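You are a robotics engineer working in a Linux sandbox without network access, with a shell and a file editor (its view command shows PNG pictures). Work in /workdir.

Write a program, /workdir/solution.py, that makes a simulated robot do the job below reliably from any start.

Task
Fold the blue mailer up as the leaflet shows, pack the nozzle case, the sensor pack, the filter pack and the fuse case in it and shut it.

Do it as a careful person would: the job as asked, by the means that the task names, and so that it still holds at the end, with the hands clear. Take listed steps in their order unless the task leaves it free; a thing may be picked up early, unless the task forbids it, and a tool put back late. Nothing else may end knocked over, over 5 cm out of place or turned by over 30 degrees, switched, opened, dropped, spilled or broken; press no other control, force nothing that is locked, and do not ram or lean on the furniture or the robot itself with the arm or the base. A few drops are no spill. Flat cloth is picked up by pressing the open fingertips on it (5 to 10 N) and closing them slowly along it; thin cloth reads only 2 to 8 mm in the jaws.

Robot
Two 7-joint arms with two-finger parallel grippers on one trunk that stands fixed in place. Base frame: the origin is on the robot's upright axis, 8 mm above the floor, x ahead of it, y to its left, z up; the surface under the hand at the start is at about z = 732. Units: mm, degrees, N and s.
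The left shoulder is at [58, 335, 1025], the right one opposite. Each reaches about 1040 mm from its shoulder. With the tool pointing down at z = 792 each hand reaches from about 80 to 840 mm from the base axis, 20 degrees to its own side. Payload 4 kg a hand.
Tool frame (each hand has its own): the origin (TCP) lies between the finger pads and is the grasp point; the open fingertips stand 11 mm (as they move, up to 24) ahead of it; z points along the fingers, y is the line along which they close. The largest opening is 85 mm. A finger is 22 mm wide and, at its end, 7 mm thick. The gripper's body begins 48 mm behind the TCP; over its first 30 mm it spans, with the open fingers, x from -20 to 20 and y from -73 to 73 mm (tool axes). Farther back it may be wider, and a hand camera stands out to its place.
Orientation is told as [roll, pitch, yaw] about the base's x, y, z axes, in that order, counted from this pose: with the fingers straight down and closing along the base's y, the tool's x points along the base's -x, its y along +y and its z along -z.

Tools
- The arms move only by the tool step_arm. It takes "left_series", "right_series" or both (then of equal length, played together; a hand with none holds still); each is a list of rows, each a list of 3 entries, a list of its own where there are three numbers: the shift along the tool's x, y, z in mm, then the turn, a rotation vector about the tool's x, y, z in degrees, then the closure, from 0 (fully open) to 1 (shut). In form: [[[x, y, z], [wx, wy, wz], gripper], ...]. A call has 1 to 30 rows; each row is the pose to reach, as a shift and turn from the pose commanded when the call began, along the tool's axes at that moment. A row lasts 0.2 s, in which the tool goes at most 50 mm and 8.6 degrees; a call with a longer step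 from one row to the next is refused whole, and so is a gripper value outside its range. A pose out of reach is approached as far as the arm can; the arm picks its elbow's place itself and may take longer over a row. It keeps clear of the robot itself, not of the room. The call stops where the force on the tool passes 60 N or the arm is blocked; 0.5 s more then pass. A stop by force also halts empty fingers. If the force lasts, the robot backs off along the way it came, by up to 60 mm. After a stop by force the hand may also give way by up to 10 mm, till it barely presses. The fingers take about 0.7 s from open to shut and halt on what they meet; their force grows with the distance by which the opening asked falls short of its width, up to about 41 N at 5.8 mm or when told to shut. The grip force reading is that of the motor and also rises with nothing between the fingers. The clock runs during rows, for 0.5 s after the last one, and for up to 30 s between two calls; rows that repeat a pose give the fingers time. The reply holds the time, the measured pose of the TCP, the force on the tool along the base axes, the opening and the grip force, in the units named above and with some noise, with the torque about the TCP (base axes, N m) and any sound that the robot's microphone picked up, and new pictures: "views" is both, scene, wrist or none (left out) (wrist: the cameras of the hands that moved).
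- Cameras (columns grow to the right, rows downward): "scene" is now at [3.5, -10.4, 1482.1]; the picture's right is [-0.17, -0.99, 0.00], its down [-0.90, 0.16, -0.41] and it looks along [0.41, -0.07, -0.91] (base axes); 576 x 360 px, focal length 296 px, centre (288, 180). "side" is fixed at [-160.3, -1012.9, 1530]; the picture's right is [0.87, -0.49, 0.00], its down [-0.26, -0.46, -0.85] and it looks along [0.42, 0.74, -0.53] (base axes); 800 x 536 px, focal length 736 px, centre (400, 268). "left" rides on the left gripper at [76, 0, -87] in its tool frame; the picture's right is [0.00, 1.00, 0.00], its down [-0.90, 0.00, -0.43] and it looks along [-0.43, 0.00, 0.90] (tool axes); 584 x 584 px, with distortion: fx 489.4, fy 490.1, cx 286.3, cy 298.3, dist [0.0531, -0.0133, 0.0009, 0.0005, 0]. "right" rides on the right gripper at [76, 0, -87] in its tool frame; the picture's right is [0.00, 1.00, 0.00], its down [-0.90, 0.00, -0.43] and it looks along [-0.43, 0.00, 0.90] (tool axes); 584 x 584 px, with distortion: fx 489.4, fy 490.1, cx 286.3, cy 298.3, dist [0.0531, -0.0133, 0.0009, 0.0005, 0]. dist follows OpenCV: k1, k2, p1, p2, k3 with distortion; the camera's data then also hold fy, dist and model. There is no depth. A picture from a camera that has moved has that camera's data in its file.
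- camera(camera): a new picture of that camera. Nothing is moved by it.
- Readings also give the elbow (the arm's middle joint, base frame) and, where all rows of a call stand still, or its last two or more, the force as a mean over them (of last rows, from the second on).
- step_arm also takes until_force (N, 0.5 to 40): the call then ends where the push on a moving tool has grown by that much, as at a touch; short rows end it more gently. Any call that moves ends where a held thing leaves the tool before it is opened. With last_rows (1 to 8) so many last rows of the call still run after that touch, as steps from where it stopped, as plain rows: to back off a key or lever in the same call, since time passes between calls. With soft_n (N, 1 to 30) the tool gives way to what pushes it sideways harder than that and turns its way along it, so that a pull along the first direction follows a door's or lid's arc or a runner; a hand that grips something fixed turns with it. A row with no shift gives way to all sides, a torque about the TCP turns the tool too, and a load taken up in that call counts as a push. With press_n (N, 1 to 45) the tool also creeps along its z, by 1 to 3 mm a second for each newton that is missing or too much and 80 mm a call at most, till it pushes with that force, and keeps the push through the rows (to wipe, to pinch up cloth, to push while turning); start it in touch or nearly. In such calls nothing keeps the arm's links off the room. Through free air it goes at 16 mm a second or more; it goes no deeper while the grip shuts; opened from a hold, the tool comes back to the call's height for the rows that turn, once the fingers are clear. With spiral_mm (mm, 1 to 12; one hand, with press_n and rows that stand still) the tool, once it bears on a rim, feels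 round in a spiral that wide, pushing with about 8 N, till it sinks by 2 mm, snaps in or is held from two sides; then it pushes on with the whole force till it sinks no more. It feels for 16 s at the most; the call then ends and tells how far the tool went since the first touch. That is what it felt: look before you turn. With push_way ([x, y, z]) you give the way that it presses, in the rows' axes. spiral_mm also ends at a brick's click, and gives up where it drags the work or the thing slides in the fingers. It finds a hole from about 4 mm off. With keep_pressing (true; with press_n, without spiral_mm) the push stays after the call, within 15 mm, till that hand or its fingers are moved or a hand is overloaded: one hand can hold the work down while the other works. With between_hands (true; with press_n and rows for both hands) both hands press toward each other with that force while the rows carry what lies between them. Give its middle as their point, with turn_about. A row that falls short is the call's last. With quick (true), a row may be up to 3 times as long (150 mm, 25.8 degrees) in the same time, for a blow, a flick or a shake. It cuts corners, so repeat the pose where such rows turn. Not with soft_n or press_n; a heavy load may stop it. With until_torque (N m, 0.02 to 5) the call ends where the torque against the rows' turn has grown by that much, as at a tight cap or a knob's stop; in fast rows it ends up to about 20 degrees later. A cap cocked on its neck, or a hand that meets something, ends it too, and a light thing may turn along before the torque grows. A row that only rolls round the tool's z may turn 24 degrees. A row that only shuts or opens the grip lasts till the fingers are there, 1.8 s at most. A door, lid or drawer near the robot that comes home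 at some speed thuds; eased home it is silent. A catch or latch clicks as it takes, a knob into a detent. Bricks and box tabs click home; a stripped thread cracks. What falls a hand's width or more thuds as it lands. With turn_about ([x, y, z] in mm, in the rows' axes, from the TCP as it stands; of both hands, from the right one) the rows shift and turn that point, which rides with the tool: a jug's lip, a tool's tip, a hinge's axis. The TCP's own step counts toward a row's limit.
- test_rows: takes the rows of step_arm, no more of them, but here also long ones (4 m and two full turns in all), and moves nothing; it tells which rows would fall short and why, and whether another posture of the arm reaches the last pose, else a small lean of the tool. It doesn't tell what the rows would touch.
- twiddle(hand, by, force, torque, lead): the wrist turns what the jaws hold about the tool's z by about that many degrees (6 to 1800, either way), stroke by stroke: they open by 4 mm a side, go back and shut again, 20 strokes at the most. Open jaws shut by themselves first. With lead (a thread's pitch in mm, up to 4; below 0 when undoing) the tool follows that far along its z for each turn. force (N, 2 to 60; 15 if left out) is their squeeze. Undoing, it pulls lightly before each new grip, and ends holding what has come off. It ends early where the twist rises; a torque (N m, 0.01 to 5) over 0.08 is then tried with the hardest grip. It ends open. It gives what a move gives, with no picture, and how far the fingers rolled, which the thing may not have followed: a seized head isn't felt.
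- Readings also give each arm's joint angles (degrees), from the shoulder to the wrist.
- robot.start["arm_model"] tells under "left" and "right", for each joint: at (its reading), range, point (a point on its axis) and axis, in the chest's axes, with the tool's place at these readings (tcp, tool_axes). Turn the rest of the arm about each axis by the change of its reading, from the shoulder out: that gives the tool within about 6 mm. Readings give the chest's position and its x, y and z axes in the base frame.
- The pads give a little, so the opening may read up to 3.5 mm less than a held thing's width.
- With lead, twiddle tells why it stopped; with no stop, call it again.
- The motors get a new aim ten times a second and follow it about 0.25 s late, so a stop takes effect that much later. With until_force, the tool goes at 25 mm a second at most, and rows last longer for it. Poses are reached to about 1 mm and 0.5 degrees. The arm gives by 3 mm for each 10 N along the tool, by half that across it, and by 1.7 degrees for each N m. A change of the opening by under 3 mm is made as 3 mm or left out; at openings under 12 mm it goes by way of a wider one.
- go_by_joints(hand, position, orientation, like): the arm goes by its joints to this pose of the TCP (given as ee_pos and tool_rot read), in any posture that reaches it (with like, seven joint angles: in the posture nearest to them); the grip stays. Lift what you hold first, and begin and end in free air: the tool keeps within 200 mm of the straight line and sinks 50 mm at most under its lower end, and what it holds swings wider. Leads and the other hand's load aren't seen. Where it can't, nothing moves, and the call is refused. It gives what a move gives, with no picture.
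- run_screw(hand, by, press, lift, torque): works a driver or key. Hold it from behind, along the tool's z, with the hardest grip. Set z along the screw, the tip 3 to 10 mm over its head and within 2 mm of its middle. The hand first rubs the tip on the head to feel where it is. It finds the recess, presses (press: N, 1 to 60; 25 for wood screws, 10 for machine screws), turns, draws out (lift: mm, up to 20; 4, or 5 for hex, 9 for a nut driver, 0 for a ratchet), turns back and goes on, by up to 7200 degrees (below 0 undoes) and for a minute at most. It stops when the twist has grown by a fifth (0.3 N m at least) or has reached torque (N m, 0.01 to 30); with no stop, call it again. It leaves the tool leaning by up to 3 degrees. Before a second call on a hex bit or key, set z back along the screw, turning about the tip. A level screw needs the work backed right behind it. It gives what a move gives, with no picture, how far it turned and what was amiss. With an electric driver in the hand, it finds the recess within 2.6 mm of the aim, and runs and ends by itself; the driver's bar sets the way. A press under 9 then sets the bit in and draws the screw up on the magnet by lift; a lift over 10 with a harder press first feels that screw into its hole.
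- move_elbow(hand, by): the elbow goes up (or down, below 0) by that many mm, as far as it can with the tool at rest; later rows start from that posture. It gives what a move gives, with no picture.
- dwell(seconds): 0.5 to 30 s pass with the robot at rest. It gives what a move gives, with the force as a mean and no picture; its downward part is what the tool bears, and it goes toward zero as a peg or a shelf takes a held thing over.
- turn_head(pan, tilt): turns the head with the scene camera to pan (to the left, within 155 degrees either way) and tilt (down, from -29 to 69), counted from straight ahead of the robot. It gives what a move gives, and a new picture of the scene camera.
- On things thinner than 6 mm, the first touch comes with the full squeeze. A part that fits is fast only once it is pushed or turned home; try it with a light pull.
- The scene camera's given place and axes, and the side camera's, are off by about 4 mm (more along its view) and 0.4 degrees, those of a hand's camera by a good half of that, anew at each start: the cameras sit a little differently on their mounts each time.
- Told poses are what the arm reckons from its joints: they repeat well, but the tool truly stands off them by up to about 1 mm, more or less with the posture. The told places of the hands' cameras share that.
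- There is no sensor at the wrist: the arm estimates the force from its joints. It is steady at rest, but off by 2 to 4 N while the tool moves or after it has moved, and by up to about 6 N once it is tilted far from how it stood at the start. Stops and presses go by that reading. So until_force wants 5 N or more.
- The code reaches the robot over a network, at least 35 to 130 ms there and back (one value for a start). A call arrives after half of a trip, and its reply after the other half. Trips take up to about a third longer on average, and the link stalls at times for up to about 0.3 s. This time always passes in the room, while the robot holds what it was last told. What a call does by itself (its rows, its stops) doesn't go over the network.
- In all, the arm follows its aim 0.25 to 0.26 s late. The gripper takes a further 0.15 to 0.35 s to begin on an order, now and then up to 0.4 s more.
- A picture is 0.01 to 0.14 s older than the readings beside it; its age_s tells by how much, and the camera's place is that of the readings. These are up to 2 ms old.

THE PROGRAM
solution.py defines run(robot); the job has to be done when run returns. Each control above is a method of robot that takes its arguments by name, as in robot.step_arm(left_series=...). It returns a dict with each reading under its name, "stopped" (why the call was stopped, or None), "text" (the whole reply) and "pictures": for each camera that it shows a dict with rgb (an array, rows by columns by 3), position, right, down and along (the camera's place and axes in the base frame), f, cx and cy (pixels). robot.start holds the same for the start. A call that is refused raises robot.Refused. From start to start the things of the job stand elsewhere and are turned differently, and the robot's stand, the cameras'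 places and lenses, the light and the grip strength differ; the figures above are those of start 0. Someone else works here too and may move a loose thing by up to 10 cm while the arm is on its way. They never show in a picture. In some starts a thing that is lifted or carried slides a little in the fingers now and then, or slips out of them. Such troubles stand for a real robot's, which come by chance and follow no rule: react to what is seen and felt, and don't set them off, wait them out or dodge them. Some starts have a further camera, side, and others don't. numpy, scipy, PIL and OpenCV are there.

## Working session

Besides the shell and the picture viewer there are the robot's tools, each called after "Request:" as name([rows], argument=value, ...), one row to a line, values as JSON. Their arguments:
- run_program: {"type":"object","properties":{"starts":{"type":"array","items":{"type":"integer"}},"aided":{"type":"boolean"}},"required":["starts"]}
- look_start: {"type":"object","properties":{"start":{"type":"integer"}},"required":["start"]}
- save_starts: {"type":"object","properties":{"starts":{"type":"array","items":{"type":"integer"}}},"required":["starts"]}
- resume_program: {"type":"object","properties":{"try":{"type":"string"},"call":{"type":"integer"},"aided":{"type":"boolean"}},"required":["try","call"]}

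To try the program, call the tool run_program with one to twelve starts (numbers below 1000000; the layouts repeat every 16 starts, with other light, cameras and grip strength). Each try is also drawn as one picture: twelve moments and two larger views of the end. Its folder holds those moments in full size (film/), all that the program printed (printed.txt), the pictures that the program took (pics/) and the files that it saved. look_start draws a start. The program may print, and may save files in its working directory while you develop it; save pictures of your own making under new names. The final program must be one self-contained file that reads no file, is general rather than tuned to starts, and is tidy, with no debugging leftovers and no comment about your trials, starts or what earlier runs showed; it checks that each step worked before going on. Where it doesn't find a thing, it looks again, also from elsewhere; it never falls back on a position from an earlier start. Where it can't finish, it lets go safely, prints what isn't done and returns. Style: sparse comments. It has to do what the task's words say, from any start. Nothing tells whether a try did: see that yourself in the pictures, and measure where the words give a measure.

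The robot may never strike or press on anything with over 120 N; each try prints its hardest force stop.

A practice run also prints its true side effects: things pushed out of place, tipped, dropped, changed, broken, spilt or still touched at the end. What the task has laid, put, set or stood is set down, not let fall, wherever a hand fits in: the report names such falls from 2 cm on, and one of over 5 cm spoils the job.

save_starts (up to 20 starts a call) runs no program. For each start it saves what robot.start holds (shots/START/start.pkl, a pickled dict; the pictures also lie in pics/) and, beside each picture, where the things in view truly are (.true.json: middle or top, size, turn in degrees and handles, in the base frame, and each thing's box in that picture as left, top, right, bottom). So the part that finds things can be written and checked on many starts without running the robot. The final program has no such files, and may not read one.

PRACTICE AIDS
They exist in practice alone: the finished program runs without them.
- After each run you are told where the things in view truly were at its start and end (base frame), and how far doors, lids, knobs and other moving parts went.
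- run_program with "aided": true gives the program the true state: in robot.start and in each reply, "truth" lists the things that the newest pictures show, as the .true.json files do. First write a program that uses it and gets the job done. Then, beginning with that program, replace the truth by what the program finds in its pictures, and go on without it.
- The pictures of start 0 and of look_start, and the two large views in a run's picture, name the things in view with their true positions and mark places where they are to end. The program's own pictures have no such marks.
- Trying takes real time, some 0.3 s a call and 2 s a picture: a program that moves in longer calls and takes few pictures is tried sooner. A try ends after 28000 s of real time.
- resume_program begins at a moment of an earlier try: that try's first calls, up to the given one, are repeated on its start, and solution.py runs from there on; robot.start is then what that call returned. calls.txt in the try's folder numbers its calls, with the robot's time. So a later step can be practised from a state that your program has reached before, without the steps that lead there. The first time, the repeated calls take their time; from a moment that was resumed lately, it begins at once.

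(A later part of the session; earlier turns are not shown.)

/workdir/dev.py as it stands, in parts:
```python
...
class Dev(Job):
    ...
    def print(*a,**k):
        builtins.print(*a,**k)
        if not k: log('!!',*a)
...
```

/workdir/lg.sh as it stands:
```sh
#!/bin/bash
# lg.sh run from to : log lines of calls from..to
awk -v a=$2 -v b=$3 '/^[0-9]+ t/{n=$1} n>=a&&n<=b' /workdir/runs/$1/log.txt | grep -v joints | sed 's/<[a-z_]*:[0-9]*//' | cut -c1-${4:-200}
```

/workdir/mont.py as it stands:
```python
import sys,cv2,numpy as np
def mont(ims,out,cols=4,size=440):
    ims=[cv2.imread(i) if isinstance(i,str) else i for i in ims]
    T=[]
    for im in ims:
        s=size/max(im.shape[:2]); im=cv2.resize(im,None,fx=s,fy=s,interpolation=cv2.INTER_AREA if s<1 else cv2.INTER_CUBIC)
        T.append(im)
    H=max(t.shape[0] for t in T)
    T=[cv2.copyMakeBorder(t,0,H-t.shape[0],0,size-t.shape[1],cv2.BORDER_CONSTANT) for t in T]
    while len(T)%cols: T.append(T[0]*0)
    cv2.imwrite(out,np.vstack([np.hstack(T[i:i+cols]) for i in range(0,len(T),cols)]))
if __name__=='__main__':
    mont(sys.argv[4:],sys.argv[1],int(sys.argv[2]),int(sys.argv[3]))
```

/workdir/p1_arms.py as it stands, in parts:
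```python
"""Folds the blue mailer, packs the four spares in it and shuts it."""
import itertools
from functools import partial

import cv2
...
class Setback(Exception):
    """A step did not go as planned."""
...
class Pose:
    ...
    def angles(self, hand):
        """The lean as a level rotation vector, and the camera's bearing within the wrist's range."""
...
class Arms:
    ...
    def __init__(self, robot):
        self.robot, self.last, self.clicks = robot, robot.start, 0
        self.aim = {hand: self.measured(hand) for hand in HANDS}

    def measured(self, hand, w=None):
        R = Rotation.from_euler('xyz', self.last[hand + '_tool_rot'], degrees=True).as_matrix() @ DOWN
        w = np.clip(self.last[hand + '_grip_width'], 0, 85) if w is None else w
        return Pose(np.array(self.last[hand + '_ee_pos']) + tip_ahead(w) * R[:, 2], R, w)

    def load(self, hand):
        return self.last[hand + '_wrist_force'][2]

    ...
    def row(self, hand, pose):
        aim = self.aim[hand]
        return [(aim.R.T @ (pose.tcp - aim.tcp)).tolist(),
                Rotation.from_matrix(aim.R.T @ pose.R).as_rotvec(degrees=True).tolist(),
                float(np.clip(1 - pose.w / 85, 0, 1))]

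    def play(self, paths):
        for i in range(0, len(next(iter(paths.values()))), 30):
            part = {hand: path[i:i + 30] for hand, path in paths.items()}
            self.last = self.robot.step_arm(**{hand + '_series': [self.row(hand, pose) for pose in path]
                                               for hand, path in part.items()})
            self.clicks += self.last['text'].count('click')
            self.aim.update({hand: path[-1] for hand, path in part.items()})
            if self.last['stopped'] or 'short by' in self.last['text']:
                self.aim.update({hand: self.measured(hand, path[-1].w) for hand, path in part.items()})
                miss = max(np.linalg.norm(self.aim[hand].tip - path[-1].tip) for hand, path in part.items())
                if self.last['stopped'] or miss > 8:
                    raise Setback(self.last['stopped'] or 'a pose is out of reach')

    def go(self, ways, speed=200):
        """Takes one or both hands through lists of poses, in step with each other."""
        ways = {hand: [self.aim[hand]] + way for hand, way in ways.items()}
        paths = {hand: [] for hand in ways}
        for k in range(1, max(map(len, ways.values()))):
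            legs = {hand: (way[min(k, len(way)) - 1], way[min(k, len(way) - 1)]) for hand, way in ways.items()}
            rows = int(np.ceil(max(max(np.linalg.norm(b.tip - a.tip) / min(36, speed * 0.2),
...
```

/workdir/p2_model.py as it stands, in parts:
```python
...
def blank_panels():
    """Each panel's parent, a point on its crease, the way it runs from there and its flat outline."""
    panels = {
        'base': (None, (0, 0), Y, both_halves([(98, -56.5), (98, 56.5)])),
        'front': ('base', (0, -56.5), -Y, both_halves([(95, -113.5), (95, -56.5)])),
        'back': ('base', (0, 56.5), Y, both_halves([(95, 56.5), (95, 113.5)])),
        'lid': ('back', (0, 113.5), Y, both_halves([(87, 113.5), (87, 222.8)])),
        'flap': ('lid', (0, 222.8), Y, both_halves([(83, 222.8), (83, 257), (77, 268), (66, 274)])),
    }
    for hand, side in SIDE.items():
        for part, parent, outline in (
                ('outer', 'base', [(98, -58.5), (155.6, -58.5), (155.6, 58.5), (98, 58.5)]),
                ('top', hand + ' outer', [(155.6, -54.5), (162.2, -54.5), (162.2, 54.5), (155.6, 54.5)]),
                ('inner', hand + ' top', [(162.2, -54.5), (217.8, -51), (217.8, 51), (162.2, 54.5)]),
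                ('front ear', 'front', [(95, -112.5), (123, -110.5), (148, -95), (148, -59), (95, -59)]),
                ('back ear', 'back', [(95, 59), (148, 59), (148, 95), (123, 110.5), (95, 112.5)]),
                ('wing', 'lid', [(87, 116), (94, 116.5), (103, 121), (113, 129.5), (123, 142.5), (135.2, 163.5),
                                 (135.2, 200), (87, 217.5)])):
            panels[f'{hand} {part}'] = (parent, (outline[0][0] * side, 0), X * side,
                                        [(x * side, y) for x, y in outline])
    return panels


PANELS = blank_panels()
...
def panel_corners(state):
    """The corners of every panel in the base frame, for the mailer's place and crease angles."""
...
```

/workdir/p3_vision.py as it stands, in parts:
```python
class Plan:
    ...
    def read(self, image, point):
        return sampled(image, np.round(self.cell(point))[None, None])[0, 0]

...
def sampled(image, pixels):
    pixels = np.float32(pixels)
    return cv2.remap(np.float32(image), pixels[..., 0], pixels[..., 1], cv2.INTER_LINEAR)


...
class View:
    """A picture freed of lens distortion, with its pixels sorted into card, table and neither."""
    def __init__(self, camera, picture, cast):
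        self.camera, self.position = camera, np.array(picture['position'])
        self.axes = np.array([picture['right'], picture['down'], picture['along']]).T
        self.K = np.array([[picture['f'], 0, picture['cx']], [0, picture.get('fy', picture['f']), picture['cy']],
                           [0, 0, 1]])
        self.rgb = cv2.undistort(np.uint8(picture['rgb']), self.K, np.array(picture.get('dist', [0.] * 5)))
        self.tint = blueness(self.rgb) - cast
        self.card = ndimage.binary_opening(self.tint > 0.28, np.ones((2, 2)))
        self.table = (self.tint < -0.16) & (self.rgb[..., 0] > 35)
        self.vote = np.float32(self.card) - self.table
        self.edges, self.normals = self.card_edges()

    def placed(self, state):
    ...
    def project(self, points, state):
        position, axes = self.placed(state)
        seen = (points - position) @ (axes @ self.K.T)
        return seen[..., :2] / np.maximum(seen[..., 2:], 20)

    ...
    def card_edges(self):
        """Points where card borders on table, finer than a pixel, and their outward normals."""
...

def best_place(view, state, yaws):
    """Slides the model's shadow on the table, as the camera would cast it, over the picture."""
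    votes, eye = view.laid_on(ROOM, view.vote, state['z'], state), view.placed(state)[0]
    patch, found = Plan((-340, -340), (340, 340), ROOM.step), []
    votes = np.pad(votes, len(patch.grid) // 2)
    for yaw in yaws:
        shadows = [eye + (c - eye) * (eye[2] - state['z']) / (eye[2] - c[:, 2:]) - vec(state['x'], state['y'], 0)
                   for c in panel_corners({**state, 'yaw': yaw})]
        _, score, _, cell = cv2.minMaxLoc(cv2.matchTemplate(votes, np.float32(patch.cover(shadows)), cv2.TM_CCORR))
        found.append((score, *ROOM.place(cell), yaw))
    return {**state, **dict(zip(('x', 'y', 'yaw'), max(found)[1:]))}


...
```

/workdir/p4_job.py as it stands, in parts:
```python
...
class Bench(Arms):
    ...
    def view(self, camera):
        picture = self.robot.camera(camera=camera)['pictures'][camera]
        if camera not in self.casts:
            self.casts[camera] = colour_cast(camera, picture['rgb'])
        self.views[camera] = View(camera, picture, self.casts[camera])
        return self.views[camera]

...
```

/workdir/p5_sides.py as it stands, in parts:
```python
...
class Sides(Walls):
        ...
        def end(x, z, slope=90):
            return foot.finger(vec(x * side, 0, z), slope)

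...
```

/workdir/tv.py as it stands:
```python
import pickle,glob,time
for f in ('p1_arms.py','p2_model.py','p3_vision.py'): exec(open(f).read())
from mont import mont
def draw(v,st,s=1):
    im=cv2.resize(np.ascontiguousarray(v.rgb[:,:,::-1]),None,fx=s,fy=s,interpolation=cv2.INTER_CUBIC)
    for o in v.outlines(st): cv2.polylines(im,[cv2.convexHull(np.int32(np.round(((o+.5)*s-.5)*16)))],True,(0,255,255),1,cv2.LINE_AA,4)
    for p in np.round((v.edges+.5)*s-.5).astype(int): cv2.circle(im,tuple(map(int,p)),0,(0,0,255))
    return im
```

```bash
cd /workdir && ./lg.sh 055_start13 75 203 230
```

```text
76 t116 hold:604 |r 36.1,24.8,87.0 w84.8 F-1,-1,-0 M-1,-0 y0 
77 t117 press:592 |r 35.0,25.2,12.2 w84.8 F-0,-1,2 M-1,-0 y0 
78 t119 press:596 |r 34.7,24.9,6.8 w85.0 F4,4,24 M-1,-0 y0 
79 t119 press:596 |r 34.4,24.8,6.6 w85.0 F6,7,36 M-1,-0 y0 
  LOOK 82 462.4,59.4,736.5 180.7 err -1.6,-0.6,0.1 0.3 mis 0.001,0.006,0.002  0.2s
83 t121 pry:791 |l 35.6,-131.3,70.2 w0.0 F-1,-2,-0 M-2,-1 y0 
84 t122 feel:582 |l 35.5,-131.7,6.5 w0.0 F0,-1,1 M-2,-1 y0 
85 t123 feel:584 |l 34.9,-131.5,-0.1 w0.0 F2,-2,10 M-2,-1 y0 
86 t128 pry:795 |l 35.1,-102.0,29.0 w0.0 F-1,-1,-1 M-2,0 y0 front=7
87 t129 pry:796 |l 35.6,-134.1,3.6 w0.0 F0,-1,0 M-2,0 y0 front=7
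89 t137 raise_front:822 |l 34.8,-32.0,26.3 w0.0 F1,-10,10 M-2,0 y0 front=143 Lfe=-16 Rfe=-16
90 t142 wait |l 34.9,-31.3,25.2 w0.0 F0,-9,7 |r 33.2,24.4,6.5 w85.0 F4,6,35 M-2,0 y0 front=144 Lfe=-22 Rfe=-22
91 t144 raise_front:824 |l 35.8,-116.4,107.2 w0.0 F-0,-1,-1 M-2,0 y0 front=84 Rfe=-8
92 t146 raise_front:825 |r 34.5,24.9,80.5 w84.8 F-1,-1,-0 M-2,0 y0 front=84 Rfe=-8
93 t148 stand_by:563 |l 8.7,-104.9,230.2 w85.0 F-1,-1,-1 |r 12.9,213.7,229.1 w84.8 F-1,-2,1 M-2,0 y0 front=84 Lfe=-8 Rfe=-8
  LOOK 96 463.0,58.8,736.5 180.7 err -1.0,-0.2,0.1 0.3 mis 0.002,0.016,0.004 front=87/84 Lfe=0/-8 Rfe=0/-8 0.3s
== CHECKPOINT 4 call 97: the back wall is raised
98 t151 hold:604 |l 0.2,-6.3,87.0 w85.0 F-0,-3,-0 M-1,-0 y0 front=84 Lfe=-8 Rfe=-8
99 t152 press:592 |l 0.6,-6.5,12.1 w85.0 F-1,-1,0 M-1,-0 y0 front=84 Lfe=-8 Rfe=-8
100 t154 press:596 |l 0.3,-6.6,6.9 w85.0 F5,-5,25 M-1,-0 y0 front=84 Lfe=-8 Rfe=-8
101 t154 press:596 |l 0.2,-6.5,6.8 w85.0 F6,-6,36 M-1,-0 y0 front=84 Lfe=-8 Rfe=-8
  LOOK 104 463.5,59.3,736.5 180.6 err -0.5,0.3,0.1 0.4 mis 0.001,0.008,0.003 front=86/84 Lfe=0/-8 Rfe=0/-8 0.2s
105 t156 pry:791 |r 0.4,290.0,69.8 w0.0 F0,-2,2 M-1,0 y0 front=84 Lfe=-8 Rfe=-8
106 t158 feel:582 |r 0.2,290.4,6.2 w0.0 F-1,-1,2 M-1,0 y0 front=84 Lfe=-8 Rfe=-8
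107 t159 feel:584 |r -0.5,291.3,-0.0 w0.0 F1,-1,11 M-1,0 y0 front=84 Lfe=-8 Rfe=-8
108 t165 pry:795 |r -0.6,255.1,102.7 w0.0 F-2,6,3 M-1,0 y-1 back=10 front=84 Lfe=-8 lid=24 Rfe=-8 flap=6
109 t167 pry:796 |r -0.4,294.5,2.5 w0.0 F-1,-2,3 M-1,0 y-1 front=84 Lfe=-8 lid=5 Rfe=-8 flap=1
110 t172 raise_back:849 |r 0.8,94.3,182.9 w0.0 F0,1,0 M-1,0 y0 back=65 front=84 Lfe=-8 lid=23 Rfe=-8 flap=4
111 t174 raise_back:852 |r 0.0,77.2,49.0 w0.0 F-1,5,12 M-1,0 y0 back=78 front=84 lid=10 flap=1
112 t178 raise_back:853 |r -0.4,24.6,25.7 w0.0 F5,25,39 M-1,0 y0 back=147 front=84 Lbe=-26 lid=-52 Rbe=-26 Rfe=-8
113 t183 wait |l 0.2,-6.2,6.8 w85.0 F5,-7,35 |r -0.5,21.4,20.0 w0.0 F3,17,28 M-1,0 y0 back=160 front=84 Lbe=-75 lid=-69 Rbe=-75 flap=1
114 t187 raise_back:855 |r -0.0,256.5,170.1 w0.0 F-0,-1,-1 M-1,0 y0 back=87 front=84 Lbe=-40 Lfe=-8 lid=-36 Rbe=-40 Rfe=-8 flap=1
115 t188 raise_back:857 |l 0.5,-6.6,91.1 w85.0 F-1,-1,-2 M-1,0 y0 back=87 front=84 Lbe=-40 Lfe=-8 lid=-36 Rbe=-40 Rfe=-8 flap=1
116 t190 stand_by:563 |l 8.9,-105.3,230.2 w85.0 F-1,-0,-1 |r 11.2,214.8,230.4 w85.0 F-1,1,-1 M-1,0 y0 back=87 front=84 Lbe=-40 Lfe=-8 lid=-36 Rbe=-40 Rfe=-8 flap=1
  LOOK 119 463.3,59.1,736.5 180.6 err -0.7,0.1,0.1 0.4 mis 0.012,0.039,0.061 front=86/84 back=87/87 lid=-35/-36 flap=0/1 Lfe=0/-8 Lbe=0/-40 Rfe=0/-8 Rbe=0/-40 0.3s
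== CHECKPOINT 5 call 120: the mailer is turned to face the robot
121 t194 turn_to_face:866 |l 0.2,-55.9,98.1 w33.5 F-1,-1,1 M-1,0 y0 back=87 front=84 Lfe=-8 lid=-36 Rfe=-8 flap=1
122 t198 turn_to_face:867 |l -0.1,-56.9,28.2 w2.7 F-1,-1,0 M-1,0 y0 back=85 front=90 Lfe=-8 lid=-36 Rbe=-40 Rfe=-8 flap=1
123 t203 turn_to_face:868 |l 80.5,58.4,28.0 w2.7 F-2,-3,1 M24,59 y89 back=84 front=90 Lfe=-8 lid=-36 Rbe=-40 Rfe=-8
124 t205 turn_to_face:870 |l 0.6,-56.6,108.9 w34.0 F-2,2,-1 M0,0 y0 back=84 front=84 Lfe=-8 lid=-36 Rbe=-40 Rfe=-8
125 t206 stand_by:563 |l -159.9,-10.3,230.2 w85.0 F-1,1,-2 |r 159.5,-9.3,229.7 w85.0 F-2,1,2 M0,0 y0 Lbe=-40 Lfe=-8 lid=-36 Rbe=-40 Rfe=-8
  LOOK 128 439.6,0.6,736.5 -89.8 err 0.6,0.4,0.1 -0.2 mis 0.027,0.026,0.027 front=86/84 back=83/84 lid=-35/-36 flap=0/1 Lfe=0/-8 Lbe=0/-40 Rfe=0/-8 Rbe=0/-40 0.5s
== CHECKPOINT 6 call 129: the left ears are turned in
130 t210 hold:604 |r 24.2,-5.2,86.8 w0.0 F-1,1,2 M1,0 y-0 back=84 front=84 lid=-36 Rbe=-40 Rfe=-8 flap=1
131 t211 press:592 |r 24.2,-4.4,11.5 w0.0 F-0,1,1 M1,0 y-0 back=84 front=84 lid=-36 Rbe=-40 Rfe=-8
132 t212 press:596 |r 24.7,-4.4,7.1 w0.0 F3,-4,25 M-0,0 y-0 back=84 front=84 lid=-36 Rbe=-40 Rfe=-8
133 t213 press:596 |r 24.7,-4.4,7.0 w0.0 F6,-7,38 M-0,0 y-0 back=84 front=84 lid=-36 Rbe=-40 Rfe=-8
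  LOOK 136 439.6,0.6,736.5 -89.8 err -0.4,1.4,0.1 -0.2 mis 0.022,0.023,0.018 front=86/84 back=83/84 lid=-35/-36 Lfe=0/-8 Lbe=0/-40 Rfe=0/-8 Rbe=0/-40 0.5s
137 t216 fold_ear:904 |l -124.9,-87.5,14.2 w0.0 F-1,1,-1 M-0,1 y-0 back=84 front=84 Lfe=-8 Rbe=-40 Rfe=-8
138 t220 fold_ear:905 |l -60.6,-33.7,14.1 w0.0 F-1,3,0 M-0,1 y-0 back=84 front=77 Lbe=-40 Lfe=160 Rbe=-40 Rfe=-8
139 t224 wait |l -60.5,-34.2,13.4 w0.0 F-1,3,-0 |r 24.5,-4.2,7.0 w0.0 F6,-7,38 M-0,1 y-0 back=84 front=77 Lbe=-40 Lfe=161 Rbe=-40 Rfe=-8
140 t226 fold_ear:907 |l -177.1,-30.6,114.3 w0.0 F-1,1,-1 M-0,1 y-0 back=84 front=76 Lfe=93 lid=-36 Rbe=-40 Rfe=-8
141 t229 fold_ear:904 |l -125.7,87.4,13.1 w0.0 F-3,-0,-1 M-0,1 y-0 back=83 front=76 Lbe=-56 Rbe=-40 Rfe=-8
142 t234 fold_ear:905 |l -59.9,34.3,13.2 w0.0 F-2,-0,-1 M-0,1 y-0 back=83 front=78 Lbe=-41 Lfe=93 Rbe=-40 Rfe=-8
143 t237 wait |l -60.2,34.3,13.4 w0.0 F-2,0,-1 |r 24.3,-4.0,7.0 w0.0 F5,-6,38 M-0,1 y-0 back=83 front=78 Lbe=-41 Lfe=93 Rbe=-40 Rfe=-8
144 t241 fold_ear:907 |l -176.8,29.8,114.0 w0.0 F-3,-0,-1 M-0,1 y-0 back=83 front=80 lid=-36 Rbe=-40 Rfe=-8
145 t242 fold_ears:916 |r 24.5,-5.3,90.2 w0.0 F-0,1,-1 M-0,1 y-0 back=83 front=80 Lbe=-41 lid=-36 Rbe=-40 Rfe=-8
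146 t244 stand_by:563 |l -160.4,-8.6,229.9 w85.0 F-1,1,-0 |r 159.2,-10.1,230.2 w85.0 F-3,1,-0 M-0,1 y-0 Lbe=-41 Lfe=74 Rbe=-40 Rfe=-8
  LOOK 149 439.7,0.9,736.5 -89.8 err -0.1,1.3,0.1 -0.2 mis 0.027,0.009,0.023 front=82/80 back=82/83 lid=-35/-36 Lfe=91/74 Lbe=92/-41 Rfe=0/-8 Rbe=0/-40 0.5s
== CHECKPOINT 7 call 150: the right ears are turned in
151 t249 hold:604 |l -24.8,-5.4,87.7 w0.0 F-2,1,-1 M-0,1 y-0 back=83 front=80 Lbe=-41 Lfe=74 lid=-36 flap=1
152 t250 press:592 |l -25.3,-5.4,12.0 w0.0 F-2,-1,-0 M-0,1 y-0 back=83 front=80 Lbe=-41 Lfe=74 lid=-36
153 t251 press:596 |l -25.3,-5.2,6.9 w0.0 F-6,-5,24 M-0,1 y-0 back=83 front=80 Lbe=-41 Lfe=74 lid=-36
154 t252 press:596 |l -25.3,-5.2,6.8 w0.0 F-7,-8,35 M-0,1 y-0 back=83 front=80 Lbe=-41 Lfe=74 lid=-36
  LOOK 157 440.9,1.0,736.5 -90.1 err 0.0,0.1,0.1 0.1 mis 0.025,0.027,0.023 front=81/80 back=84/83 lid=-36/-36 Lfe=91/74 Lbe=92/-41 Rfe=0/-8 Rbe=0/-40 0.5s
158 t255 fold_ear:904 |r 125.4,-88.2,13.6 w0.0 F-1,1,1 M1,0 y0 back=83 front=80 Lbe=-41 Lfe=74 Rfe=-8
159 t259 fold_ear:905 |r 59.9,-35.1,13.4 w0.0 F-1,1,2 M1,0 y0 back=83 front=76 Lbe=-41 Lfe=74 Rbe=-40 Rfe=161
160 t262 wait |l -24.9,-6.4,6.8 w0.0 F-7,-7,35 |r 60.2,-35.1,13.2 w0.0 F-1,1,2 M1,0 y0 back=83 front=76 Lbe=-41 Lfe=74 Rbe=-40 Rfe=161
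161 t265 fold_ear:907 |r 176.6,-31.7,113.8 w0.0 F-2,1,1 M1,0 y0 back=83 front=75 Lbe=-41 Lfe=74 lid=-36 Rfe=92
162 t268 fold_ear:904 |r 125.2,87.4,13.0 w0.0 F2,1,-1 M1,0 y0 back=83 front=75 Lbe=-41 Lfe=74 Rbe=-58
163 t272 fold_ear:905 |r 60.2,35.0,14.1 w0.0 F-1,1,0 M1,0 y0 back=83 front=77 Lbe=-41 Lfe=74 Rbe=-41 Rfe=93
164 t276 wait |l -24.8,-6.2,6.8 w0.0 F-7,-7,35 |r 59.9,34.3,13.3 w0.0 F-0,1,1 M1,0 y0 back=83 front=77 Lbe=-41 Lfe=74 Rbe=-41 Rfe=93
165 t280 fold_ear:907 |r 176.9,29.9,113.2 w0.0 F-2,1,-2 M1,0 y0 back=83 front=79 Lbe=-41 Lfe=74 lid=-36
166 t281 fold_ears:916 |l -25.0,-6.4,91.2 w0.0 F-2,1,-2 M1,0 y0 back=83 front=79 Lbe=-41 Lfe=74 lid=-36 Rbe=-41
167 t283 stand_by:563 |l -159.9,-10.6,230.3 w85.0 F-0,-0,-3 |r 159.6,-9.5,229.1 w84.8 F-1,2,1 M1,0 y0 Lbe=-41 Lfe=74 Rbe=-41 Rfe=74
  LOOK 170 440.1,0.5,736.5 -89.8 err 0.5,0.9,0.1 -0.2 mis 0.027,0.009,0.012 front=81/79 back=83/83 lid=-35/-36 Lfe=89/74 Lbe=92/-41 Rfe=91/74 Rbe=92/-41 0.6s
== CHECKPOINT 8 call 171: the left side is locked
173 t296 hold_ears:925 |r 95.3,-0.2,15.3 w3.2 F-1,1,1 M-1,1 y-0 back=83 front=79 lid=-36 Rbe=-41 Rfe=89
174 t296 press:592 |r 95.3,-0.2,15.3 w3.2 F-2,1,1 M-1,1 y-0 back=83 front=79 lid=-36 Rbe=-41 Rfe=89
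175 t298 press:596 |r 95.2,0.7,3.4 w3.2 F-1,3,11 M0,-0 y-0 back=83 front=92 lid=-36 Rbe=-41 Rfe=90
176 t298 press:596 |r 95.1,0.7,3.4 w3.2 F2,1,24 M0,-0 y-0 back=83 front=92 lid=-36 Rbe=-41 Rfe=90
177 t299 press:596 |r 95.0,0.8,2.9 w3.2 F4,-1,33 M0,-0 y-0 back=83 front=92 lid=-36 Rbe=-41 Rfe=90
  LOOK 180 438.7,0.2,736.5 -90.3 err 0.2,1.3,0.1 0.3 mis 0.017,0.009,0.049 front=95/92 back=82/83 lid=-35/-36 Lfe=89/74 Lbe=92/-41 Rfe=91/90 Rbe=92/-41 0.2s
181 t301 lift_side:950 |l -236.3,-0.6,70.1 w0.0 F-0,1,-0 M0,1 y0 back=83 front=92 Rbe=-41 Rfe=90
182 t302 feel:582 |l -235.5,-0.9,6.3 w0.0 F-1,2,-0 M0,1 y0 back=83 front=92 Rbe=-41 Rfe=90
183 t303 feel:584 |l -236.1,-0.8,-0.1 w0.0 F-1,1,9 M0,1 y0 back=83 front=92 Rbe=-41 Rfe=90
184 t308 lift_side:954 |l -185.6,0.3,57.5 w0.0 F-4,1,0 M0,1 y0 back=83 Lfe=74 Li=13 Lt=61 Rbe=-41 Rfe=90
185 t309 lift_side:955 |l -235.0,-0.7,3.5 w0.0 F-0,1,-0 M0,1 y0 back=83 front=92 Li=1 Lt=29 Rbe=-41 Rfe=90
186 t312 lift_side:956 |l -188.7,-0.4,27.8 w0.0 F-4,1,-2 M0,1 y0 back=83 Lfe=74 Li=6 Lo=1 Lt=48 Rbe=-41 Rfe=90
187 t314 lift_side:957 |l -163.8,-0.7,57.0 w0.0 F-5,0,-2 M0,1 y0 back=83 Lfe=74 Li=10 Lo=1 Lt=80 Rbe=-41 Rfe=90 Ro=1
188 t315 lift_side:958 |l -109.1,-0.5,79.3 w0.0 F-3,1,-1 M0,1 y0 Lfe=74 Lt=40 Rbe=-41 Rfe=90
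189 t317 lift_side:959 |l -73.6,0.2,69.4 w0.0 F0,2,0 M0,1 y0 back=83 Lbe=-41 Lfe=74 Rbe=-41 Rfe=90
190 t319 fold_side:984 |r 94.5,2.2,4.0 w2.7 F-1,1,2 M0,0 y0 TILT1 front=92 Lbe=-41 Lfe=74 Rbe=-41 Rfe=91
191 t323 roll_side:964 |l -62.5,-0.2,69.4 w0.0 F-0,3,-1 M0,0 y0 TILT1 back=83 front=92 Lfe=74 Rbe=-41 Rfe=91
192 t326 roll_side:966 |l -78.4,-1.0,39.0 w45.6 F-0,1,-1 M0,-1 y0 TILT1 front=92 Lbe=-41 Lfe=88 Lt=40 Rbe=-41 Rfe=91
193 t330 roll_side:969 |l -97.8,-0.4,17.3 w7.3 F1,1,0 M0,-1 y0 Lbe=-41 Lfe=89 Lt=40 Rbe=-41 Rfe=91
194 t333 roll_side:971 |l -92.7,-0.7,66.9 w0.0 F-0,2,0 M0,-1 y0 TILT1 Lbe=-41 Lfe=89 Lt=40 Rbe=-41 Rfe=91
195 t334 roll_side:972 |l -92.7,-0.7,54.1 w0.0 F-1,1,1 M0,-1 y0 Lbe=-41 Lfe=89 Lt=40 Rbe=-41 Rfe=91
196 t335 roll_side:973 |l -93.2,-0.6,121.2 w0.0 F-1,0,-2 M0,-1 y0 back=82 front=92 Lfe=89 Rbe=-41 Rfe=91
197 t338 fold_side:987 |r 94.0,2.6,94.0 w30.0 F-1,1,0 M0,-1 y0 back=82 Lbe=-41 Lfe=89 lid=-36 Rbe=-41 Rfe=91
199 t346 stand_by:563 |l -159.4,-11.7,230.1 w85.0 F-1,1,-2 |r 159.9,-8.4,230.0 w84.8 F-1,2,1 M0,-1 y0 Lbe=-41 Lfe=89 Lt=40 Rbe=-41 Rfe=91
  LOOK 202 437.4,0.0,736.5 -90.1 err 0.0,0.6,0.1 0.1 mis 0.023,0.010,0.011 front=87/92 back=82/82 lid=-35/-36 Lo=-1/0 Lt=37/40 Li=8/-0 Lfe=90/89 Lbe=92/-41 Rfe=91/91 Rbe=92/-41 0.8s
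!! FAILED the left side is locked
!! tries 0:1@29 1:3@50 2:3@75 3:1@97 4:1@120 5:1@129 6:1@150 7:1@171 8:1@203
```

```bash
cd /workdir && grep -n "hold\|fold\b\|def " e7.py | head -40; ./lg.sh 055_start1 105 145 200 | grep -v 'press\|feel\|hold'
```

```text
3:    def __init__(s,robot):
5:    def see(s):
7:    def go(s,**kw):
11:    def at(s,h):
13:    def rep(s,tag,*hands): rep(s.A,s.F,tag,hands)
14:    def wait(s,t): s.A.last=s.robot.dwell(seconds=t)
15:    def hold(s,hand,p,n=40):
19:    def touch(s,hand,p):
23:    def pry(s,hand,C,L,pre,top):
32:    def front(s,hand,other,top=165):
35:        s.hold(other,hp)
37:        def P(a):
44:    def back(s,hand,other):
48:        s.hold(other,hp); s.see()
50:        def P(a):
62:    def carry(s,hand,other,G):
69:    def hold_base(s,side):
72:        s.go(**{other:hp.moved(Z*90)}); s.hold(other,hp); s.see()
73:    def ear(s,side,end,top=135):
77:        def P(a):
  LOOK 108 423.2,-57.1,741.1 353.6 err -0.1,-0.9,0.5 0.4 mis 0.002,0.001,0.007  0.2s
109 t147 pry:791 |r -35.1,-131.9,69.6 w0.0 F-1,0,1 M-0,-1 y0 
112 t154 pry:795 |r -35.6,-102.4,29.1 w0.0 F-1,-0,-0 M1,0 y0 front=6
113 t156 pry:796 |r -34.1,-134.0,3.9 w0.0 F-1,-0,1 M1,0 y0 front=6
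115 t163 raise_front:822 |r -34.7,-32.0,25.5 w0.0 F-2,-9,10 M1,0 y0 front=143 Lfe=-17 Rfe=-17
116 t168 wait |l -33.8,25.4,6.5 w85.0 F-3,6,35 |r -34.4,-31.4,24.5 w0.0 F-2,-7,7 M1,0 y0 front=145 Lfe=-24 Rfe=-24
117 t171 raise_front:824 |r -34.8,-116.3,106.2 w0.0 F-1,1,-1 M1,0 y0 front=84 Lfe=-9
118 t172 raise_front:825 |l -35.7,25.8,80.5 w85.0 F0,0,-1 M1,0 y0 front=84 Lfe=-9
119 t174 stand_by:563 |l -33.8,211.7,229.5 w85.0 F3,0,-2 |r 1.7,-105.7,229.2 w85.0 F-1,1,0 M1,0 y0 front=84 Lfe=-9 Rfe=-9
  LOOK 122 423.5,-56.3,741.1 353.7 err 0.5,-0.6,0.5 0.3 mis 0.003,0.006,0.019 front=86/84 Lfe=0/-9 Rfe=0/-9 0.2s
== CHECKPOINT 4 call 123: the back wall is raised
  LOOK 130 423.0,-56.9,741.1 353.7 err 1.0,-0.0,0.5 0.3 mis 0.004,0.007,0.008 front=87/84 Lfe=0/-9 Rfe=0/-9 0.2s
131 t183 pry:791 |l 0.0,291.0,70.3 w0.0 F-1,1,-0 M1,-0 y0 front=84 Lfe=-9 Rfe=-9
134 t191 pry:795 |l 0.2,254.8,103.2 w0.0 F-1,6,2 M1,-0 y0 back=10 front=84 Lfe=-9 lid=23 Rfe=-9 flap=6
135 t193 pry:796 |l 0.1,294.1,3.4 w0.0 F0,-1,-0 M1,-0 y0 front=84 Lfe=-9 lid=4 Rfe=-9 flap=1
136 t199 raise_back:849 |l 0.1,95.1,183.0 w0.0 F2,2,0 M1,-0 y0 back=66 front=84 Lfe=-9 lid=21 Rfe=-9 flap=4
137 t201 raise_back:852 |l 0.5,78.6,48.7 w0.0 F-1,7,13 M1,-0 y0 back=75 front=84 lid=9 flap=1
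138 t205 raise_back:853 |l -0.2,24.8,25.6 w0.0 F-6,23,40 M1,-0 y0 back=147 front=84 Lbe=-25 lid=-52 Rbe=-25 Rfe=-9
139 t210 wait |l -0.1,21.5,19.9 w0.0 F-4,16,27 |r 0.7,-5.9,6.9 w85.0 F-4,-6,35 M1,-0 y0 back=160 front=84 Lbe=-75 lid=-69 Rbe=-75 flap=1
140 t214 raise_back:855 |l 0.3,258.4,169.7 w0.0 F1,-1,1 M1,-0 y0 back=87 front=84 Lbe=-40 Lfe=-9 lid=-36 Rbe=-40 Rfe=-9 flap=1
141 t215 raise_back:857 |r 0.5,-6.4,91.7 w85.0 F-0,0,-0 M1,-0 y0 back=87 front=84 Lbe=-40 Lfe=-9 lid=-36 Rbe=-40 Rfe=-9 flap=1
142 t216 stand_by:563 |l -32.4,212.6,229.9 w85.0 F1,0,-0 |r 1.5,-105.5,230.6 w85.0 F-2,1,0 M1,-0 y0 back=87 front=84 Lbe=-40 Lfe=-9 lid=-36 Rfe=-9 flap=1
  LOOK 145 423.7,-57.4,741.1 353.6 err 0.3,0.5,0.5 0.4 mis 0.013,0.084,0.043 front=87/84 back=86/87 lid=-33/-36 flap=0/1 Lfe=0/-9 Lbe=0/-40 Rfe=0/-9 Rbe=0/-40 0.3s
== CHECKPOINT 5 call 146: the mailer is turned to face the robot
```

```bash
cd /workdir && sed -n 44,61p e7.py; python3 - <<'E'
exec(open('tv.py').read())
import json,os
R='runs/055_start13'
print(sorted(os.listdir(R+'/pics'))[-12:])
E
```

```text
    def back(s,hand,other):
        C=Crease([0,56.5,1.3],Y); hp=Pose([0,-22,0],grip_axes(-90,0,-8),85)
        s.go(**{hand:s.at(hand).moved(Z*90)})
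        s.go(**{other:hp.moved(Z*90),hand:C.finger(vec(0,280,90),90)})
        s.hold(other,hp); s.see()
        z0=s.pry(hand,C,217,6,105); C.p[2]+=z0
        def P(a):
            slope=np.interp(a,[6,20,45],[80,50,45])
            return C.finger(C.face(a,np.interp(a,[6,40,75],[215,213,208]))-np.interp(a,[6,20],[14,20])*C.along(slope),slope)
        s.go(speed=150,**{hand:[P(a) for a in range(6,43,4)]}); s.rep('42',hand)
        s.go(speed=150,**{hand:[P(a) for a in range(46,79,4)]}); s.rep('78',hand)
        for r in (130,80,45):
            s.go(speed=100,**{hand:C.finger(C.face(78,r),45)}); s.rep('r%d'%r,hand)
        Q=lambda a:C.finger(C.face(a,45),45)
        s.go(speed=80,**{hand:[Q(a) for a in range(80,121,5)]}); s.rep('120',hand)
        s.go(speed=80,**{hand:[Q(a) for a in range(125,161,5)]}); s.wait(6); s.rep('over',hand,other)
        s.go(speed=150,**{hand:[Q(a) for a in range(140,64,-15)]+[Q(65).moved(vec(0,70,50))]}); s.rep('off',hand)

['208_scene.json', '208_scene.png', '209_left.json', '209_left.png', '210_right.json', '210_right.png', '232_scene.json', '232_scene.png', '233_left.json', '233_left.png', '234_right.json', '234_right.png']
```

```bash
cd /workdir && cat >> tv.py <<'E'
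import json,os
def load_look(run,n):
    before,after,casts,T=pickle.load(open('runs/%s/looks/%03d.pkl'%(run,n),'rb'))
    looks=sorted(int(f[:-4]) for f in os.listdir('runs/%s/looks'%run))
    fs=sorted(f[:-4] for f in os.listdir('runs/%s/pics'%run) if f.endswith('png'))
    tri=[fs[i:i+3] for i in range(len(fs)-2) if [f.split('_')[1] for f in fs[i:i+3]]==['scene','left','right'] and int(fs[i+2].split('_')[0])-int(fs[i].split('_')[0])==2]
    tri=tri[len(tri)-len(looks):][looks.index(n)]
    V=[]
    for f in tri:
        p=json.load(open('runs/%s/pics/%s.json'%(run,f))); p['rgb']=cv2.imread('runs/%s/pics/%s.png'%(run,f))[:,:,::-1]
        V.append(View(f.split('_')[1],p,casts[f.split('_')[1]]))
    return V,before,after,T
E
cat runs/055_start13/pics/233_left.json; python3 - <<'E'
exec(open('tv.py').read())
ims=[]
for n in (170,):
    V,b,a,T=load_look('055_start13',n)
    for v in V[1:]:
        r=cv2.morphologyEx(v.tint,cv2.MORPH_BLACKHAT,np.ones((11,11)))
        ims+=[np.ascontiguousarray(v.rgb[:,:,::-1]),cv2.cvtColor(np.uint8(np.clip(r*300,0,255)),cv2.COLOR_GRAY2BGR)]
mont(ims,'v/a.png',2,584)
E
```

```text
{"position": [440.8, 247.5, 1053.7], "right": [0.9842, -0.1751, 0.026], "down": [-0.1603, -0.8185, 0.5518], "along": [-0.0754, -0.5472, -0.8336], "f": 489.4, "cx": 286.3, "cy": 298.3, "fy": 490.1, "dist": [0.0531, -0.0133, 0.0009, 0.0005, 0], "model": "radial", "age_s": 0.041}
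```

View /workdir/v/a.png

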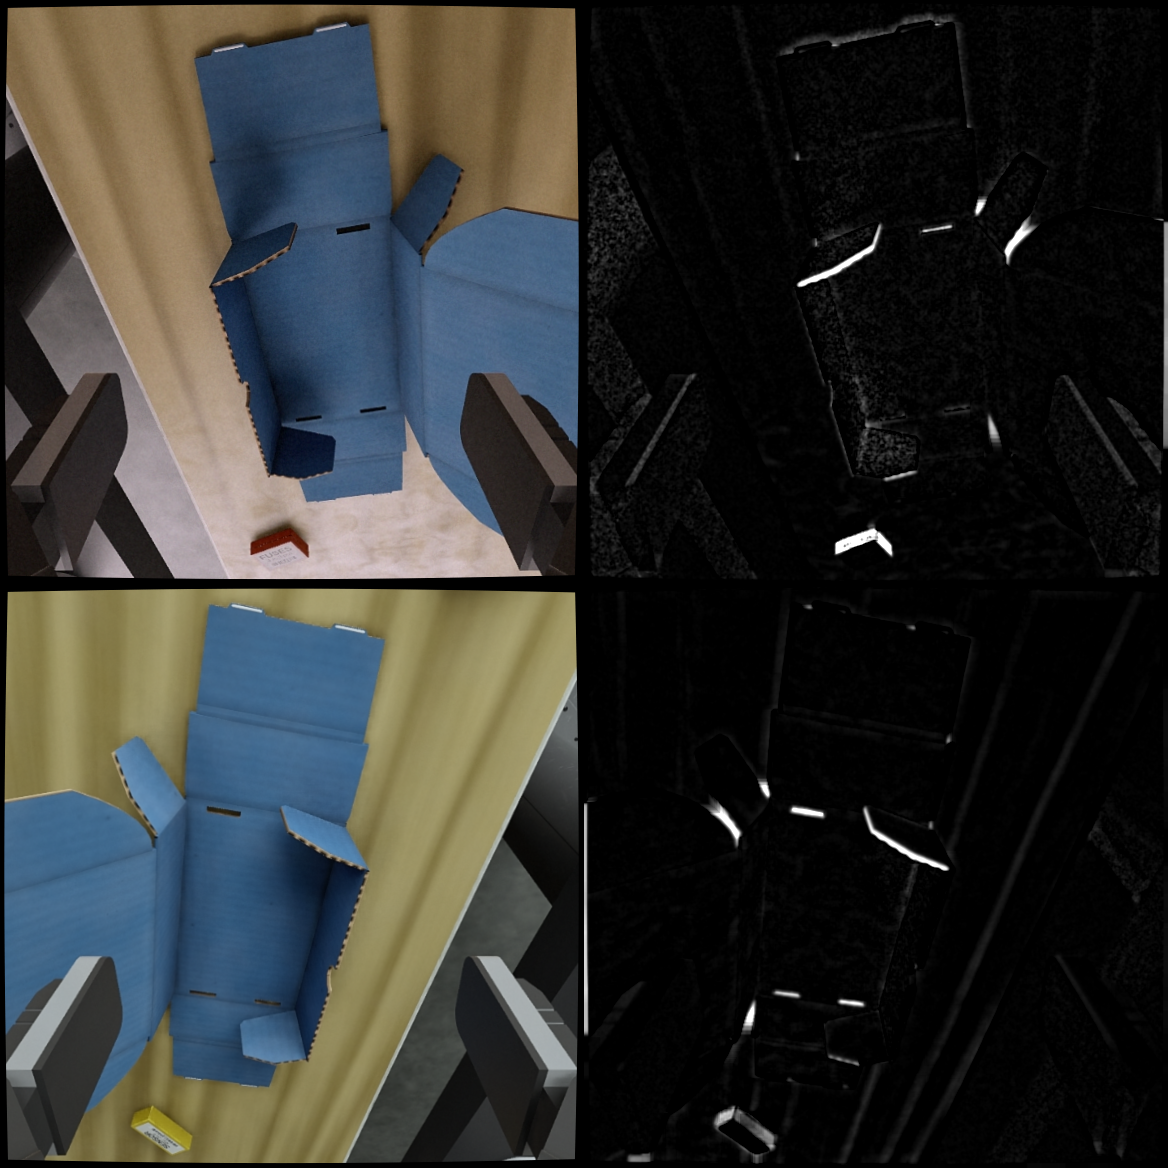

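```bash
cd /workdir && python3 - <<'E'
import re
def sub(f,a,b):
    s=open(f).read(); assert s.count(a)==1,(f,a,s.count(a)); open(f,'w').write(s.replace(a,b))
open('ed.py','w').write('''def sub(f,a,b):
    s=open(f).read(); assert s.count(a)==1,(f,a,s.count(a)); open(f,'w').write(s.replace(a,b))
def fn(f,name,new):
    """replace a def (method or function) by new text"""
    import re
    s=open(f).read(); m=re.search(r'^( *)def '+name+r'\\(.*?(?=\\n\\n+(?:\\1|)(?:def |class |@|[A-Z_]+ = )|\\n*\\Z)',s,re.S|re.M); assert m,name
    open(f,'w').write(s[:m.start()]+new.strip('\\n')+s[m.end():])
''')
from ed import *
sub('p2_model.py',"[(95, 59), (148, 59), (148, 95), (123, 110.5), (95, 112.5)]","[(95, 112.5), (123, 110.5), (148, 95), (148, 59), (95, 59)]")
sub('p1_arms.py',"import itertools\n","import itertools\nimport re\n")
sub('p1_arms.py',"self.robot, self.last, self.clicks = robot, robot.start, 0","self.robot, self.last, self.clicks, self.carrying = robot, robot.start, 0, False")
fn('p1_arms.py','play','''
    def play(self, paths):
        for i in range(0, len(next(iter(paths.values()))), 30):
            part = {hand: path[i:i + 30] for hand, path in paths.items()}
            self.last = self.robot.step_arm(**{hand + '_series': [self.row(hand, pose) for pose in path]
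                                               for hand, path in part.items()})
            self.clicks += self.last['text'].count('click')
            self.aim.update({hand: path[-1] for hand, path in part.items()})
            stopped = self.last['stopped']
            if stopped or 'short by' in self.last['text']:
                self.aim.update({hand: self.measured(hand, path[-1].w) for hand, path in part.items()})
                # Card that the fingers only pressed on also counts as a held thing.
                let_go = re.search(r'row (\\d+).*left the tool', self.last['text'])
                if let_go and not self.carrying:
                    return self.go({hand: path[i + int(let_go[1]):] or path[-1:] for hand, path in paths.items()})
                miss = max(np.linalg.norm(self.aim[hand].tip - path[-1].tip) for hand, path in part.items())
                if stopped or miss > 8:
                    raise Setback(stopped or 'a pose is out of reach')
''')
sub('p3_vision.py',"""        self.edges, self.normals = self.card_edges()
""","""        self.cuts = np.minimum(cv2.morphologyEx(self.tint, cv2.MORPH_BLACKHAT, np.ones((11, 11))), 1.2)
        self.edges, self.normals = self.card_edges()
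""")
sub('p3_vision.py',"def best_place(",'''def ear_angle(views, state, ear):
    """An ear's angle and how plainly it shows: over the blue base only its brown cut edge is seen."""
    wall = PANELS[ear][0]

    def plainness(angles):
        corners = panel_corners({**state, ear: angles[0], wall: angles[1]})[list(PANELS).index(ear)]
        rim = (corners[::2] + corners[1::2]) / 2
        return sum(sampled(view.cuts, view.project(np.linspace(rim[:3], rim[1:4], 12), state)).mean() for view in views)

    best = max(itertools.product(range(0, 131, 4), [state[wall]]), key=plainness)
    best = max(itertools.product(best[0] + np.arange(-8, 9), best[1] + np.arange(-6, 7, 1.5)), key=plainness)
    return best[0], plainness(best)


def best_place(''')
E
python3 - <<'E'
exec(open('tv.py').read())
for R,ns in (('055_start13',(149,170,202)),('055_start1',(175,196,228))):
  for n in ns:
    V,b,a,T=load_look(R,n); t=time.time()
    print(n,[(e[0]+e.split()[1][0],'%d %.2f'%ear_angle(V[1:],a,e),round(T[e]['now'])) for e in PANELS if 'ear' in e],time.time()-t)
E
```

```text
149 [('lf', '74 0.96', 74), ('lb', '26 0.16', -41), ('rf', '6 0.18', -8), ('rb', '66 0.18', -40)] 0.22234201431274414
170 [('lf', '74 0.99', 74), ('lb', '26 0.15', -41), ('rf', '74 0.98', 74), ('rb', '66 0.18', -41)] 0.2222440242767334
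202 [('lf', '89 1.00', 89), ('lb', '25 0.15', -41), ('rf', '90 0.91', 91), ('rb', '66 0.18', -41)] 0.22291183471679688
175 [('lf', '73 0.95', 72), ('lb', '25 0.13', -41), ('rf', '4 0.22', -9), ('rb', '67 0.16', -40)] 0.21891403198242188
196 [('lf', '72 0.98', 72), ('lb', '23 0.13', -41), ('rf', '74 1.04', 74), ('rb', '66 0.15', -41)] 0.21488451957702637
228 [('lf', '73 0.95', 72), ('lb', '20 0.13', -41), ('rf', '88 0.98', 88), ('rb', '66 0.17', -41)] 0.22651982307434082
```

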